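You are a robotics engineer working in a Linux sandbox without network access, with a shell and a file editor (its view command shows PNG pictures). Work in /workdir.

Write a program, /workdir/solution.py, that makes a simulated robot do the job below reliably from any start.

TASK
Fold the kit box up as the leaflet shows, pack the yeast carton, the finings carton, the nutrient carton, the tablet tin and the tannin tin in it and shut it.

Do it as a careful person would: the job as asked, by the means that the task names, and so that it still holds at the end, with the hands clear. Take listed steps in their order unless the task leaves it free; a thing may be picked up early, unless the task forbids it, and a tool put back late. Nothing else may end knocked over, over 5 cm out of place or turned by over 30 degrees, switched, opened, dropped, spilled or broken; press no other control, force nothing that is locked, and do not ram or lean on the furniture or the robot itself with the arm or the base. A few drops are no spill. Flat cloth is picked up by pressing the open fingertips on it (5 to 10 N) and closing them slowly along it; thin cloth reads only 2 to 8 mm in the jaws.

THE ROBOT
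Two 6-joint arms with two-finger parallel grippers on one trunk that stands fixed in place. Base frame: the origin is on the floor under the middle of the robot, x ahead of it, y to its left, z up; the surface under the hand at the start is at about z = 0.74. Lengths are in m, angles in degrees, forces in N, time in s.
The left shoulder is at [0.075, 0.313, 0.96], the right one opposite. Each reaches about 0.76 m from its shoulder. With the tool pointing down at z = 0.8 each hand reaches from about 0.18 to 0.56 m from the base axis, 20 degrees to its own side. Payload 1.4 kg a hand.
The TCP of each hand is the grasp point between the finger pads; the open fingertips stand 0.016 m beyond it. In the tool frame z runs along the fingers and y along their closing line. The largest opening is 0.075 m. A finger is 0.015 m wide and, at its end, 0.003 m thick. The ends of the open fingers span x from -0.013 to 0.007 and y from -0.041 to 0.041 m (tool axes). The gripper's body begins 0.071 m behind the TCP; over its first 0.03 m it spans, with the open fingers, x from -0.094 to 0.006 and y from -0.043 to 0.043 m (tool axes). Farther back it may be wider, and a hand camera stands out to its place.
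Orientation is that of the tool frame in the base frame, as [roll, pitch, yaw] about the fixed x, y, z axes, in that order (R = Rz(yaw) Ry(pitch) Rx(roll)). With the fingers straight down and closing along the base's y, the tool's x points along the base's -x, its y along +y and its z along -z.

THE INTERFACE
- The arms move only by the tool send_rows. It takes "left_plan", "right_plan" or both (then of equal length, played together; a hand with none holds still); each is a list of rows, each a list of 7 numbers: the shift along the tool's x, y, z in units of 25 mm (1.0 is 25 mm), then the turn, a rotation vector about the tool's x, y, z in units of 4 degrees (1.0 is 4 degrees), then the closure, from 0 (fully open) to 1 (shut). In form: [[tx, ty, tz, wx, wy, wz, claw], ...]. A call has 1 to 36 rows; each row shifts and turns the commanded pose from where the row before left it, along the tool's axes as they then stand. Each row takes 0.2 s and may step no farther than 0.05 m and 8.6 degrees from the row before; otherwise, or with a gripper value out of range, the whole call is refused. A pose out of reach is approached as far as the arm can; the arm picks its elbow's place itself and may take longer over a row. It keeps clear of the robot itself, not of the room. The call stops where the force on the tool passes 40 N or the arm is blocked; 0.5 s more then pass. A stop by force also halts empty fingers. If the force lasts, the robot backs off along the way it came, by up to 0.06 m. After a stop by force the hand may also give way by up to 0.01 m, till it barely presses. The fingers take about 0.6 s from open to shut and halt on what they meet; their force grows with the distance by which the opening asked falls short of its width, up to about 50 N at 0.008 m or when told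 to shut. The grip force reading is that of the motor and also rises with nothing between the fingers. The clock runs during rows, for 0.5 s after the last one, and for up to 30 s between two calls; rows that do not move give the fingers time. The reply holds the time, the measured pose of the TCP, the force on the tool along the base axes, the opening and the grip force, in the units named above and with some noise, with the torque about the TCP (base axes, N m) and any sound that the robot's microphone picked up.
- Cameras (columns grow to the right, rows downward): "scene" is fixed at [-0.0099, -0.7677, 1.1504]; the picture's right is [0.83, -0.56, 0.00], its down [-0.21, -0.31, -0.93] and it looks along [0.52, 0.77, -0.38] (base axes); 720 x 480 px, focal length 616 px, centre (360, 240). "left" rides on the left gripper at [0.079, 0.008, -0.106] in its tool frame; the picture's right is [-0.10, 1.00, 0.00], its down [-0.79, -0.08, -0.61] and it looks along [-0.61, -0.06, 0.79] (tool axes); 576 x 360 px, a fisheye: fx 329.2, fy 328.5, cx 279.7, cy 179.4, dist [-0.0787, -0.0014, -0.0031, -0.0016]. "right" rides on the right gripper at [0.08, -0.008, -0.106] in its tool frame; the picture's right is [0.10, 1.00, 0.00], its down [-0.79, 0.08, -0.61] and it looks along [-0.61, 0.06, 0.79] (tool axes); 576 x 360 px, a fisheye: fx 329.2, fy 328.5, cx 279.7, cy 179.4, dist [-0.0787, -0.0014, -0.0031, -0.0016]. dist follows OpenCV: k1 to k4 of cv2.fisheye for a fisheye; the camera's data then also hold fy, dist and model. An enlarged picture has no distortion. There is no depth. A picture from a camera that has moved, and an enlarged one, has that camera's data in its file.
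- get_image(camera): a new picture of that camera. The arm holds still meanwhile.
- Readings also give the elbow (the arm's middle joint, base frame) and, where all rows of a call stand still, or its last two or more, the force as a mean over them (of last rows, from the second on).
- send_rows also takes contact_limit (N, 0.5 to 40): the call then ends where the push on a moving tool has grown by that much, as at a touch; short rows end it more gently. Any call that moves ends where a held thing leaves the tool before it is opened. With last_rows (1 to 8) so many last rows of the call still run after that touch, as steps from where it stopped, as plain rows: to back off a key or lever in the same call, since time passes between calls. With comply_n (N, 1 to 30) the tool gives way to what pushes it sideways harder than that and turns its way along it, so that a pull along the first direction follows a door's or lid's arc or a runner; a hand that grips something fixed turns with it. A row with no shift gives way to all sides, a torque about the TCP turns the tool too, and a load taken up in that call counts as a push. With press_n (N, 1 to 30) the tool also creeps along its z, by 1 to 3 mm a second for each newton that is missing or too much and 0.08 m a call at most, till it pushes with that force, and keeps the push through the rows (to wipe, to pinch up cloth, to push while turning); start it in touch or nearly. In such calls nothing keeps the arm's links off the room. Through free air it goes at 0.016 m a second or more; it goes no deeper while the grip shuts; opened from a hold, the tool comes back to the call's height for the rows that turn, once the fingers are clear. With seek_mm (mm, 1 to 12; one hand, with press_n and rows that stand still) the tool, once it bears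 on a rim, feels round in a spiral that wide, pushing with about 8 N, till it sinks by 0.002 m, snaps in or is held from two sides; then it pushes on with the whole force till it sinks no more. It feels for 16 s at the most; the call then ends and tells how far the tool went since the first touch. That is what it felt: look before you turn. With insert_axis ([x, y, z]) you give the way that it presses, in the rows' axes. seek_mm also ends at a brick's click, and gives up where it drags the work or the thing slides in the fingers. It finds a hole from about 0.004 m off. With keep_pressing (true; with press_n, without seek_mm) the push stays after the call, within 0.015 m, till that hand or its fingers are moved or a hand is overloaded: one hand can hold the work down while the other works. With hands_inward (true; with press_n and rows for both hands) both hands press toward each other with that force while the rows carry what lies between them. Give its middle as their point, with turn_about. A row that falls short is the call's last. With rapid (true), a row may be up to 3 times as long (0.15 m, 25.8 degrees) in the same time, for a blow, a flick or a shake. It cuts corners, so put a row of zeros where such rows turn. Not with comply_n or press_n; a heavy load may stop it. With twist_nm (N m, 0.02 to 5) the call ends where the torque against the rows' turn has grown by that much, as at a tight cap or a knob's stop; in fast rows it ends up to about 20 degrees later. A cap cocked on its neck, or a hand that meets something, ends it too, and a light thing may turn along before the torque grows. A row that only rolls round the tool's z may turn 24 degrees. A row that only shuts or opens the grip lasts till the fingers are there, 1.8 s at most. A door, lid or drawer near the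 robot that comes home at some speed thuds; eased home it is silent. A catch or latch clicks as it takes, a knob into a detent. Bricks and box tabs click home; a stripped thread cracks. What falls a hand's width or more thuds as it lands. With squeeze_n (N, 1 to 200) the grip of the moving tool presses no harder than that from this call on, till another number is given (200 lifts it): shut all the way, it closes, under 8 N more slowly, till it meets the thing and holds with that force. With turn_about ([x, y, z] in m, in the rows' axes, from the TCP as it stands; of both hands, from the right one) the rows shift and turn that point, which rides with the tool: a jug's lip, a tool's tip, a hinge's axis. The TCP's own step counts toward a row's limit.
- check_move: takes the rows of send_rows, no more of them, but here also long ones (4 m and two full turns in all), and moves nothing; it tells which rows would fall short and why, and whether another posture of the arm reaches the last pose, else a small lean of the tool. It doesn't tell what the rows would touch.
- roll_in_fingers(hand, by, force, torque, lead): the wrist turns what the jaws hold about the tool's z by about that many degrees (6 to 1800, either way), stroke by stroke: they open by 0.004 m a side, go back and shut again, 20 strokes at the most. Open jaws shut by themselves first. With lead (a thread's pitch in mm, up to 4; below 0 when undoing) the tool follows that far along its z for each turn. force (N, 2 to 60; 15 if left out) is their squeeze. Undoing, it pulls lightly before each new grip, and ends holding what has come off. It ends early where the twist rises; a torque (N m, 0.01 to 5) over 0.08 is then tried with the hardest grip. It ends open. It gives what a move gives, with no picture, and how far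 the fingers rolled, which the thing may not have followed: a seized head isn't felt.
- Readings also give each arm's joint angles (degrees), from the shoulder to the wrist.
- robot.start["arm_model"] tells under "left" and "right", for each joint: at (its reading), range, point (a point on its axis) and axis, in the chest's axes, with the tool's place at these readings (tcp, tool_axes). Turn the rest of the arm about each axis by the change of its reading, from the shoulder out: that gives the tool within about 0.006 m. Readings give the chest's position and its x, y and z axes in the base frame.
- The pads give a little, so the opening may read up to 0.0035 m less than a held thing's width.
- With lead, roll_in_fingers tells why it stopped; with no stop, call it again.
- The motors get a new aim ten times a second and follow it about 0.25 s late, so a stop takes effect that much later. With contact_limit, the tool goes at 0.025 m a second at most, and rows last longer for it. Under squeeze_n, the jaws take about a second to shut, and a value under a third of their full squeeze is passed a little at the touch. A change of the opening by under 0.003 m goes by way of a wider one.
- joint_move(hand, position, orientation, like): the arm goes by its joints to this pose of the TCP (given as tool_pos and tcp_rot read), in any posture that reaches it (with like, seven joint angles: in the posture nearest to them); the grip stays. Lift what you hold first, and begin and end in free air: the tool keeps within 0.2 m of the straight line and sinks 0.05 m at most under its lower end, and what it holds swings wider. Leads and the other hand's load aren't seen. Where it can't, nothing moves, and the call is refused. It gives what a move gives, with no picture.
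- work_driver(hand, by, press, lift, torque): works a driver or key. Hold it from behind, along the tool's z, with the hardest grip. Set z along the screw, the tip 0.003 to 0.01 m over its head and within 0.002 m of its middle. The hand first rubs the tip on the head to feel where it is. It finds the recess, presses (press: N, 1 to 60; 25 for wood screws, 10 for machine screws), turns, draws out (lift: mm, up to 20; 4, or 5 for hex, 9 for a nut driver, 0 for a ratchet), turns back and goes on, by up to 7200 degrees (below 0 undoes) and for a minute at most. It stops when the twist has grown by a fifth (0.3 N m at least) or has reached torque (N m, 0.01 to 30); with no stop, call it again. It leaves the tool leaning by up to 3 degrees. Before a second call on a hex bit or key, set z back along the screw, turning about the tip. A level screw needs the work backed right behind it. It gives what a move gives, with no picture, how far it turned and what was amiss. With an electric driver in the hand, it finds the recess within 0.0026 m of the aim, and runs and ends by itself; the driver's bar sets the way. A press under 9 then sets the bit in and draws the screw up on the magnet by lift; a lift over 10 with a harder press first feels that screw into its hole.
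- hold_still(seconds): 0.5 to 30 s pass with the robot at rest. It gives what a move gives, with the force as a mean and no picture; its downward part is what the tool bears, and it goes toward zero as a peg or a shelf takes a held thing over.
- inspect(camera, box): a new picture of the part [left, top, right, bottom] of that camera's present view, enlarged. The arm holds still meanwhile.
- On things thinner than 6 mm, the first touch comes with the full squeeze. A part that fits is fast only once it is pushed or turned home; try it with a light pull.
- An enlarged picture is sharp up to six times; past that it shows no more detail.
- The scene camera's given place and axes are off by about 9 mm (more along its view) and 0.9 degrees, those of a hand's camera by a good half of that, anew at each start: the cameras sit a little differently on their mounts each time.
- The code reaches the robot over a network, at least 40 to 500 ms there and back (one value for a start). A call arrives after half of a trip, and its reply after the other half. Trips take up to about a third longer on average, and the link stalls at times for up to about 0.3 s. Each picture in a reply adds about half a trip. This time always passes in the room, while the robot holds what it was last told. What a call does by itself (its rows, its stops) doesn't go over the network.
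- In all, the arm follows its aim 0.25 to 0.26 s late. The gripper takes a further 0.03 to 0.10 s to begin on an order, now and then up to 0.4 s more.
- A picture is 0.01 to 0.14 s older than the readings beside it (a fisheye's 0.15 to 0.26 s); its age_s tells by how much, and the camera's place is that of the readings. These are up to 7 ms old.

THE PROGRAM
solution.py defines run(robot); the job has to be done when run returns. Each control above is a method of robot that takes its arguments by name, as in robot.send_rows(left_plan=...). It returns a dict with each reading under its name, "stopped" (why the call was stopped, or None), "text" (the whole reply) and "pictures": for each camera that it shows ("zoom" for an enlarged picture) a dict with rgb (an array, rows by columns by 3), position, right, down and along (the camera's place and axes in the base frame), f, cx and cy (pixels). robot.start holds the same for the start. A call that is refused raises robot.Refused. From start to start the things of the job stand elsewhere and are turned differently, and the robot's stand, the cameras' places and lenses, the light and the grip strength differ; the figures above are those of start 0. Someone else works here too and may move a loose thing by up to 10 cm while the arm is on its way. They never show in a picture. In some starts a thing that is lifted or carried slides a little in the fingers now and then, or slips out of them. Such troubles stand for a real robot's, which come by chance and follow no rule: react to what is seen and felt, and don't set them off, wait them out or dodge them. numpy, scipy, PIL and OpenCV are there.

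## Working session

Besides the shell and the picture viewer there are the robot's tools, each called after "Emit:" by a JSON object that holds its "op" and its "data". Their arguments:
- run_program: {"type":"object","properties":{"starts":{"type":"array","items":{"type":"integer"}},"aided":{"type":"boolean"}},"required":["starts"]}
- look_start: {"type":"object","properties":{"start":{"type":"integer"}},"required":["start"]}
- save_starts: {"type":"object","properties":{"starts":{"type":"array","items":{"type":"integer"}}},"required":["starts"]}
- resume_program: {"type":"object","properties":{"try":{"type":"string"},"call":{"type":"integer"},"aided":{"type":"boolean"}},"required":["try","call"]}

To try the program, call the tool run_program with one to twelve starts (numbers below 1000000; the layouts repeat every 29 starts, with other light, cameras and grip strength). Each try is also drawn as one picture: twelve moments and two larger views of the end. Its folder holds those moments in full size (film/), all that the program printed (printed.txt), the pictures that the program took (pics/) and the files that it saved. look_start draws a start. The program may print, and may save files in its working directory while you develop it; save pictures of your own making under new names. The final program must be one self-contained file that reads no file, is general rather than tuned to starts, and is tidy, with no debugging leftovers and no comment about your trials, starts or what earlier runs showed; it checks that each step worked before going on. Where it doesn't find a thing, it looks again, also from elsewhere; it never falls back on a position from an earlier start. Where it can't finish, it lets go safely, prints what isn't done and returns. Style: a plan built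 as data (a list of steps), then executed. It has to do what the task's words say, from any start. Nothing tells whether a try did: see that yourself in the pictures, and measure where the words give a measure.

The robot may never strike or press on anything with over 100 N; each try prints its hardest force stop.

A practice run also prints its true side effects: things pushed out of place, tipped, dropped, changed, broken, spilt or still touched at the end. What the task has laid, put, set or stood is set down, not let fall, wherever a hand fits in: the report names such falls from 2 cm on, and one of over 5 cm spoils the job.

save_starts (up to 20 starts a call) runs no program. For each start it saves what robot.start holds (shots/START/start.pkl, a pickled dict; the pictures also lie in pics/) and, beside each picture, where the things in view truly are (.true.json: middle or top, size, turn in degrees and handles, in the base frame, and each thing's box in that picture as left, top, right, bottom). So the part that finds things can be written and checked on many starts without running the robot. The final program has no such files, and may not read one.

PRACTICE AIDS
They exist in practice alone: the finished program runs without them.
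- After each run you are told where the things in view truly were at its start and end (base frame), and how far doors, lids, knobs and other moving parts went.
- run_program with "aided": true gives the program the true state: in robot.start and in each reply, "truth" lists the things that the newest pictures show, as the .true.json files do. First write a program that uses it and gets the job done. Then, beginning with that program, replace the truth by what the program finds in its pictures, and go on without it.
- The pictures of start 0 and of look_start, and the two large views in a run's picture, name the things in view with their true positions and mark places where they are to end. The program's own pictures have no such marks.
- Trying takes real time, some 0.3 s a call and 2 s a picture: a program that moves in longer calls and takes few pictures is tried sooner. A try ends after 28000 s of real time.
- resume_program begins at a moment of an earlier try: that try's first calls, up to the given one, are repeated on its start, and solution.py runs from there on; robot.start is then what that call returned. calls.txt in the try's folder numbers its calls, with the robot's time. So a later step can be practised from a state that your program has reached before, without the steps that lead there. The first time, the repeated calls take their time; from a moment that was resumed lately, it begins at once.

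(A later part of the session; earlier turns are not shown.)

```bash
cd /workdir; ls dev; wc -l dev/*.py; cat dev/build.sh dev/ck.sh
```

```text
an1.py
an10.py
an11.py
an12.py
an13.py
an14.py
an15.py
an16.py
an2.py
an3.py
an4.py
an5.py
an6.py
an7.py
an8.py
an9.py
arms.py
build.sh
cam0.py
ck.sh
dbg.py
exp1.py
exp10.py
exp11.py
exp12.py
exp13.py
exp14.py
exp15.py
exp16.py
exp17.py
exp18.py
exp19.py
exp2.py
exp3.py
exp4.py
exp5.py
exp6.py
exp7.py
exp8.py
exp9.py
flat0.py
fold0.py
kin.py
lib.py
model.py
mont.py
pinch0.py
pinch1.py
state.py
survey.py
t1.py
t2.py
t3.py
t_find.py
vision.py
    16 dev/an1.py
     9 dev/an10.py
    16 dev/an11.py
    12 dev/an12.py
     9 dev/an13.py
    12 dev/an14.py
    15 dev/an15.py
    20 dev/an16.py
     8 dev/an2.py
    13 dev/an3.py
    14 dev/an4.py
     9 dev/an5.py
    28 dev/an6.py
     7 dev/an7.py
    19 dev/an8.py
     9 dev/an9.py
   222 dev/arms.py
    19 dev/cam0.py
    62 dev/dbg.py
    39 dev/exp1.py
    21 dev/exp10.py
    20 dev/exp11.py
     6 dev/exp12.py
    18 dev/exp13.py
     9 dev/exp14.py
    19 dev/exp15.py
    46 dev/exp16.py
    58 dev/exp17.py
    26 dev/exp18.py
    27 dev/exp19.py
    33 dev/exp2.py
    27 dev/exp3.py
    27 dev/exp4.py
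    21 dev/exp5.py
    31 dev/exp6.py
    48 dev/exp7.py
    26 dev/exp8.py
    38 dev/exp9.py
    94 dev/flat0.py
   235 dev/fold0.py
   111 dev/kin.py
   767 dev/lib.py
    77 dev/model.py
    15 dev/mont.py
    19 dev/pinch0.py
    22 dev/pinch1.py
     1 dev/state.py
   146 dev/survey.py
    14 dev/t1.py
    15 dev/t2.py
    16 dev/t3.py
    13 dev/t_find.py
   211 dev/vision.py
  2815 total
#!/bin/bash
# usage: build.sh [extra files]  -> ../solution.py and lib.py
cd /workdir/dev
cat kin.py model.py vision.py arms.py $(ls track.py goods.py survey.py steps.py 2>/dev/null) > lib.py
[ $# -gt 0 ] && cat lib.py "$@" > ../solution.py && python3 -m py_compile ../solution.py
exit 0
#!/bin/bash
# ck.sh runs/xxx name : embed that checkpoint as state.py
python3 -c "
import zlib,base64,pickle
b=open('/workdir/$1/ck_$2.pkl','rb').read(); print('resume at call',pickle.loads(b)['n'])
open('/workdir/dev/state.py','w').write('STATE=%r\n'%base64.b64encode(zlib.compress(b)))"
```

```bash
cd /workdir/dev; cat kin.py model.py arms.py
```

```text
import itertools

import cv2
import numpy as np
from scipy.ndimage import gaussian_filter1d, minimum_filter1d
from scipy.optimize import least_squares
from scipy.spatial.transform import Rotation


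# ---------------------------------------------------------------- geometry
def unit(v):
    v = np.asarray(v, float)
    return v / np.linalg.norm(v)


def skew(v):
    return np.array([[0, -v[2], v[1]], [v[2], 0, -v[0]], [-v[1], v[0], 0]])


def rot(vec):
    """Rotation matrix of a rotation vector (radians)."""
    angle = float(np.sqrt(vec[0] ** 2 + vec[1] ** 2 + vec[2] ** 2))
    if angle < 1e-12:
        return np.eye(3)
    k = skew(np.asarray(vec) / angle)
    return np.eye(3) + np.sin(angle) * k + (1 - np.cos(angle)) * (k @ k)


def rotvec(matrix):
    return Rotation.from_matrix(matrix).as_rotvec()


def turn(axis, degrees):
    return rot(unit(axis) * np.radians(degrees))


def pose(rotation=np.eye(3), position=(0, 0, 0)):
    out = np.eye(4)
    out[:3, :3] = rotation
    out[:3, 3] = position
    return out


def inv(frame):
    return pose(frame[:3, :3].T, -frame[:3, :3].T @ frame[:3, 3])


def apply(frame, points):
    return np.asarray(points, float) @ frame[:3, :3].T + frame[:3, 3]


def about(point, axis, degrees):
    """Motion that turns about a line."""
    rotation = turn(axis, degrees)
    return pose(rotation, np.asarray(point, float) - rotation @ np.asarray(point, float))


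def blend(a, b, share):
    step = rotvec(a[:3, :3].T @ b[:3, :3])
    return pose(a[:3, :3] @ rot(step * share), a[:3, 3] + (b[:3, 3] - a[:3, 3]) * share)


def gap(a, b):
    """Distance (m) and angle (degrees) between two poses."""
    return np.linalg.norm(a[:3, 3] - b[:3, 3]), np.degrees(np.linalg.norm(rotvec(a[:3, :3].T @ b[:3, :3])))


class Chain:
    """Kinematics of one arm, in the base frame; joint angles in radians."""

    def __init__(self, model, chest):
        used = [i for i, axis in enumerate(model['axis']) if np.any(axis)]
        self.used = used
        self.zero = np.radians(model['at'])[used]
        self.low, self.high = np.radians(model['range'])[used].T
        self.points = apply(chest, np.array(model['point'])[used])
        self.axes = np.array([unit(model['axis'][i]) for i in used]) @ chest[:3, :3].T
        axes = Rotation.from_matrix(np.array(model['tool_axes']).T).as_matrix()
        self.tool = chest @ pose(axes, model['tcp'])

    def frames(self, q):
        """The tool's pose, and each joint's point and axis."""
        rotation, shift = np.eye(3), np.zeros(3)
        points, axes = np.empty((6, 3)), np.empty((6, 3))
        for i in range(6):
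            points[i] = rotation @ self.points[i] + shift
            axes[i] = rotation @ self.axes[i]
            rotation = rot(axes[i] * (q[i] - self.zero[i])) @ rotation
            shift = points[i] - rotation @ self.points[i]
        return pose(rotation, shift) @ self.tool, points, axes

    def forward(self, q):
        return self.frames(q)[0]

    def jacobian(self, q):
        tool, points, axes = self.frames(q)
        return tool, np.vstack([np.cross(axes, tool[:3, 3] - points).T, axes.T])

    def solve(self, target, seed, margin=0.0, rounds=30):
        """Joint angles nearest to the target, and how far they miss it (m)."""
        q = np.array(seed, float)
        weight = np.array([1, 1, 1, 0.15, 0.15, 0.15])
        for _ in range(rounds):
            tool, jac = self.jacobian(q)
            miss = weight * np.r_[target[:3, 3] - tool[:3, 3], rotvec(target[:3, :3] @ tool[:3, :3].T)]
            if np.linalg.norm(miss) < 2e-5:
                break
            jac = jac * weight[:, None]
            step = np.linalg.solve(jac.T @ jac + 1e-5 * np.eye(6), jac.T @ miss)
            q = np.clip(q + step * min(1.0, 0.4 / np.abs(step).max()), self.low + margin, self.high - margin)
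        return q, np.linalg.norm(miss)


# ---------------------------------------------------------------- the box blank
# Box frame: origin under the middle of the floor panel, x across to a side wall,
# y from the front wall to the lid, z up.  Lengths in m, fold angles in degrees.
CARD = 0.003
UP = np.array([0.0, 0.0, 1.0])
SIDE_X, END_Y, EAR_Y, WALL = 0.1015, 0.0815, 0.0785, 0.049
TOP_Y, INNER_Y, INNER_END = -0.1305, -0.137, -0.1848
LID_Y, FLAP_Y, FLAP_END, WING_X = 0.1305, 0.2835, 0.3235, 0.097
SIDE_END, WING_END = 0.150, 0.137


def mirrored(half):
    return half + [(-x, y) for x, y in half[::-1]]


def make_panels():
    """name: (parent, a point of the crease, direction away from the crease, outline)."""
    panels = {
        'floor': (None, None, None, mirrored([(SIDE_X, END_Y), (SIDE_X, -END_Y)])),
        'front': ('floor', (0, -END_Y), (0, -1), mirrored([(0.103, -END_Y), (0.103, TOP_Y)])),
        'top': ('front', (0, TOP_Y), (0, -1), mirrored([(0.099, TOP_Y), (0.099, INNER_Y)])),
        'inner': ('top', (0, INNER_Y), (0, -1), mirrored([
            (0.099, INNER_Y), (0.096, INNER_END), (0.073, INNER_END), (0.071, -0.1875),
            (0.040, -0.1875), (0.038, INNER_END)])),
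        'back': ('floor', (0, END_Y), (0, 1), mirrored([(SIDE_X, LID_Y), (SIDE_X, END_Y)])),
        'lid': ('back', (0, LID_Y), (0, 1), mirrored([(WING_X, FLAP_Y), (WING_X, LID_Y)])),
        'flap': ('lid', (0, FLAP_Y), (0, 1), mirrored([(0.0795, FLAP_END), (0.0905, FLAP_Y)])),
    }
    for s, tag in ((1, '+'), (-1, '-')):
        def own(points):
            return [(s * x, y) for x, y in points][::s]
        panels['side' + tag] = ('floor', (s * SIDE_X, 0), (s, 0), own([
            (SIDE_X, EAR_Y), (SIDE_END, EAR_Y), (SIDE_END, -EAR_Y), (SIDE_X, -EAR_Y)]))
        panels['front ear' + tag] = ('side' + tag, (s * 0.126, -EAR_Y), (0, -1), own([
            (0.1045, -EAR_Y), (0.148, -EAR_Y), (0.148, -0.119), (0.138, -0.1385), (0.1045, -0.1385)]))
        panels['back ear' + tag] = ('side' + tag, (s * 0.126, EAR_Y), (0, 1), own([
            (0.1045, 0.134), (0.138, 0.134), (0.148, 0.115), (0.148, EAR_Y), (0.1045, EAR_Y)]))
        panels['wing' + tag] = ('lid', (s * WING_X, 0.2), (s, 0), own([
            (WING_X, 0.2765), (WING_END, 0.2612), (WING_END, 0.183), (0.1275, 0.165),
            (0.1165, 0.1485), (0.104, 0.1375), (WING_X, 0.1365)]))
    return panels


PANELS = make_panels()
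HINGES = [name for name in PANELS if name != 'floor']


def crease(name):
    """A point and the axis of a panel's crease, on the flat blank."""
    _, point, outward, _ = PANELS[name]
    return np.array([*point, CARD / 2]), np.cross([*outward, 0.0], UP)


def panel_frames(angles):
    """Where each panel of the flat blank has gone, in the box frame."""
    frames = {'floor': np.eye(4)}
    for name in HINGES:
        frames[name] = frames[PANELS[name][0]] @ about(*crease(name), angles[name])
    return frames


class Box:
    """What is known of the box: its place on the table and its fold angles."""

    def __init__(self, x, y, yaw, table):
        self.place = np.array([x, y, yaw], float)
        self.table = table
        self.angles = dict.fromkeys(HINGES, 0.0)

    def frame(self, place=None):
        x, y, yaw = self.place if place is None else place
        return pose(rot([0, 0, yaw]), [x, y, self.table])

    def panel(self, name, **angles):
        return self.frame() @ panel_frames({**self.angles, **angles})[name]


# ---------------------------------------------------------------- arms
TIP = 0.016            # the fingertips' ends lie this far beyond the TCP
FULL_OPENING = 0.075
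LINK_MASS = (0.0, 1.2, 0.9, 0.45, 0.4, 0.8)


def read_pose(reply, side):
    rotation = Rotation.from_euler('xyz', reply[side + '_tcp_rot'], degrees=True).as_matrix()
    return pose(rotation, reply[side + '_tool_pos'])


def read_camera(picture):
    axes = np.array([picture['right'], picture['down'], picture['along']], float).T
    return pose(Rotation.from_matrix(axes).as_matrix(), picture['position'])


def hand(tip, along, camera_side):
    """Tool pose with the fingertips' middle at tip, fingers pointing along, camera toward camera_side."""
    z = unit(along)
    x = unit(np.asarray(camera_side, float) - z * np.dot(camera_side, z))
    return pose(np.array([x, np.cross(z, x), z]).T, np.asarray(tip, float) - TIP * z)


class Way:
    """One row's goal: true tool pose, opening, and the force (base axes) to bear with at a point of the tool."""

    def __init__(self, tool, opening, force=(0, 0, 0), at=(0, 0, TIP)):
        self.tool, self.opening, self.force, self.at = tool, opening, np.array(force, float), np.array(at, float)


class Arm:
    """One arm with its errors: motor readings, joint friction and the camera's seat."""

    def __init__(self, side, start):
        self.side = side
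        self.chain = Chain(start['arm_model'][side], pose(np.array(start['chest axes']).T, start['chest position']))
        self.read = self.chain.zero.copy()
        self.aim = self.read.copy()
        self.lean = np.zeros(6)          # the way each joint last moved
        self.friction = np.radians([[0.4, 1.25, 0.75, 1.1, 1.0, 0.75], [0.45, 1.3, 1.4, 1.0, 0.85, 0.85]])
        self.softness = 1 / np.array([80.0, 80.0, 80.0, 10.0, 10.0, 10.0])
        self.bearing = np.zeros(6)       # how far the aim lies beyond the goal, to bear on something
        self.errors = np.zeros(24)       # joint offsets, sag, play, camera shift, camera turn
        self.seat = inv(read_pose(start, side)) @ read_camera(start['pictures'][side])
        self.mask = None
        self.take(start)
        self.goal = self.read.copy()
        self.asked = self.opening

    def take(self, reply):
        if self.side + '_tool_pos' not in reply:
            return
        seed = np.radians(reply[self.side + '_joint angles'])[self.chain.used]
        self.read = self.chain.solve(read_pose(reply, self.side), seed, -0.1)[0]
        self.opening = reply[self.side + '_opening']
        self.force = np.array(reply.get(self.side + '_mean force', reply[self.side + '_ft_force']))

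    def gravity(self, q):
        tool, points, axes = self.chain.frames(q)
        centres = [points[1], (points[1] + points[2]) / 2, (points[2] + points[3]) / 2, points[4], points[5],
                   apply(tool, [-0.04, 0, -0.09])]
        levers = np.array(centres)[None] - points[:, None]
        moments = np.cross(levers, [0, 0, -9.81]) * (np.triu(np.ones((6, 6))) * LINK_MASS)[..., None]
        return np.einsum('jk,jk->j', axes, moments.sum(1))

    def state(self):
        return self.read.copy(), self.gravity(self.read) - (0, 6.5, 4.8, 0, 0, 0), self.lean.copy()

    @staticmethod
    def correction(state, errors):
        _, load, lean = state
        return errors[:6] + errors[6:12] * load + errors[12:18] * lean

    def mount(self, errors=None):
        errors = self.errors if errors is None else errors
        return pose(self.seat[:3, :3] @ rot(errors[21:24]), self.seat[:3, 3] + errors[18:21])

    def joints(self, state=None, errors=None):
        state = self.state() if state is None else state
        return state[0] + self.correction(state, self.errors if errors is None else errors)

    def tool(self, state=None, errors=None):
        return self.chain.forward(self.joints(state, errors))

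    def camera(self, state=None, errors=None):
        return self.tool(state, errors) @ self.mount(errors)

    def goal_joints(self):
        return self.joints((self.goal, *self.state()[1:]))

    def solve(self, tool, seed=None, margin=0.03):
        """True joint angles for a true tool pose, and how far they miss it."""
        offset = self.errors[:6]
        chain = self.chain
        low, high = chain.low, chain.high
        chain.low, chain.high = low + offset, high + offset
        out = chain.solve(tool, self.joints() if seed is None else seed, margin)
        chain.low, chain.high = low, high
        return out

    def drag(self):
        return np.where(self.lean > 0, self.friction[0], self.friction[1]) * self.lean

    def aims(self, ways):
        """Motor aims that take the true tool along the ways, friction and contact force allowed for."""
        q, out = self.goal_joints(), []
        for way in ways:
            q, _ = self.solve(way.tool, q)
            load = self.gravity(q) - (0, 6.5, 4.8, 0, 0, 0)
            step = q - self.correction((q, load, self.lean), self.errors) - self.goal
            self.lean = np.clip(self.lean + step / np.radians(0.12), -1, 1)
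            self.goal = q - self.correction((q, load, self.lean), self.errors)
            tool, jac = self.chain.jacobian(q)
            torque = jac.T @ np.r_[way.force, np.cross(tool[:3, :3] @ way.at, way.force)]
            self.bearing = self.softness * torque
            out.append((self.goal + self.drag() + self.bearing, way.opening))
        return out

    def row(self, aim, opening):
        step = inv(self.chain.forward(self.aim)) @ self.chain.forward(aim)
        self.aim, self.asked = aim, opening
        closure = float(np.clip(1 - opening / FULL_OPENING, 0, 1))
        return [*map(float, step[:3, 3] / 0.025), *map(float, np.degrees(rotvec(step[:3, :3])) / 4), closure]

    def learn_friction(self, moved):
        """After a move in free air: how far each joint that moved stayed behind its aim."""
        for j in np.flatnonzero((np.abs(moved) > np.radians(0.3)) & (moved * self.lean > 0) & (np.abs(self.lean) > 0.99)):
            lag = np.clip((self.aim[j] - self.read[j]) * self.lean[j], 0, np.radians(2.6))
            self.friction[int(self.lean[j] < 0), j] += 0.7 * (lag - self.friction[int(self.lean[j] < 0), j])


def between(a, b, step=0.02, angle=5.0):
    """Ways from a (left out) to b."""
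    distance, turned = gap(a.tool, b.tool)
    count = max(1, int(np.ceil(max(distance / step, turned / angle, abs(a.opening - b.opening) / 0.02))))
    shift = pose(position=(0, 0, TIP))
    return [Way(blend(a.tool @ shift, b.tool @ shift, s) @ inv(shift), a.opening + (b.opening - a.opening) * s,
                a.force + (b.force - a.force) * s, a.at + (b.at - a.at) * s)
            for s in np.arange(1, count + 1) / count]


class Mover:
    """Sends rows to the robot and keeps the arms' state."""

    def __init__(self, robot):
        self.robot = robot
        self.arms = {side: Arm(side, robot.start) for side in ('left', 'right')}

    def send(self, aims, **options):
        """aims: {arm: [(motor aim, opening)]}.  Returns why the robot stopped, or None."""
        count = max(len(v) for v in aims.values())
        aims = {arm: v + v[-1:] * (count - len(v)) for arm, v in aims.items()}
        steps, last = [], {arm: (arm.aim, arm.asked) for arm in aims}
        for k in range(count):
            parts = 1
            for arm in aims:
                distance, turned = gap(arm.chain.forward(last[arm][0]), arm.chain.forward(aims[arm][k][0]))
                parts = max(parts, int(np.ceil(max(distance / 0.044, turned / 7.8))))
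            for share in np.arange(1, parts + 1) / parts:
                steps.append({arm: (last[arm][0] + (aims[arm][k][0] - last[arm][0]) * share, aims[arm][k][1])
                              for arm in aims})
            last = {arm: aims[arm][k] for arm in aims}
        for first in range(0, len(steps), 36):
            plans = {arm.side + '_plan': [arm.row(*step[arm]) for step in steps[first:first + 36]] for arm in aims}
            reply = self.robot.send_rows(**plans, **options)
            for arm in self.arms.values():
                arm.take(reply)
            trouble = reply['stopped'] or ('out of reach' if 'out of reach' in reply['text'] else None)
            if trouble:
                for arm in aims:
                    self.reseat(arm, reply)
                return trouble
        return None

    def reseat(self, arm, reply):
        """After a move was cut short, make the arm's present pose its aim again."""
        side = arm.side
        arm.aim, arm.goal, arm.lean, arm.bearing = arm.read.copy(), arm.read.copy(), np.zeros(6), np.zeros(6)
        if 'commanded pose is now the measured one' in (reply['stopped'] or ''):
            return
        try:
            arm.take(self.robot.joint_move(hand=side, position=reply[side + '_tool_pos'],
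                                           orientation=reply[side + '_tcp_rot'], like=reply[side + '_joint angles']))
        except self.robot.Refused as refusal:
            print('refused', refusal)

    def follow(self, arm, ways, rest=1, free=False, **options):
        before, aims = arm.read.copy(), arm.aims(ways)
        stopped = self.send({arm: aims + aims[-1:] * rest}, **options)
        if free and not stopped:
            arm.learn_friction(arm.read - before)
        return stopped

    def here(self, arm):
        return Way(arm.chain.forward(arm.goal_joints()), arm.asked)

    def line(self, arm, way, step=0.02, angle=5.0, **options):
        return self.follow(arm, between(self.here(arm), way, step, angle), **options)

    def swing(self, arm, q, opening):
        """Free move by the joints to true joint angles q."""
        start = arm.goal_joints()
        distance, turned = gap(arm.chain.forward(start), arm.chain.forward(q))
        count = int(max(np.abs(q - start).max() / np.radians(6), distance / 0.03, turned / 7)) + 1
        shares = np.r_[np.arange(1, count) / count, 1 - 0.35 / count, 1.0]
        return self.follow(arm, [Way(arm.chain.forward(start + (q - start) * s), opening) for s in shares], free=True)

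    def trim(self, arm, within=0.001, rounds=2):
        """Nudge the joints that rest off their goal, till the fingertips are where they were sent."""
        for _ in range(rounds):
            miss, before = arm.goal - arm.read, arm.read.copy()
            _, jac = arm.chain.jacobian(arm.read)
            if np.linalg.norm(jac[:3] @ miss) < within and np.abs(miss).max() < np.radians(0.7):
                return
            off = np.abs(miss) * np.maximum(np.linalg.norm(jac[:3], axis=0), 0.08) > within / 2
            onward = off & (miss * arm.lean > 0) & (np.abs(arm.lean) > 0.99)
            arm.lean = np.where(off, np.sign(miss), arm.lean)
            aim = np.where(onward, arm.aim + miss, np.where(off, arm.goal + 0.9 * arm.drag(), arm.aim))
            self.send({arm: [(aim, arm.asked)] * 2})
            arm.learn_friction((arm.read - before) * off * 3)
```

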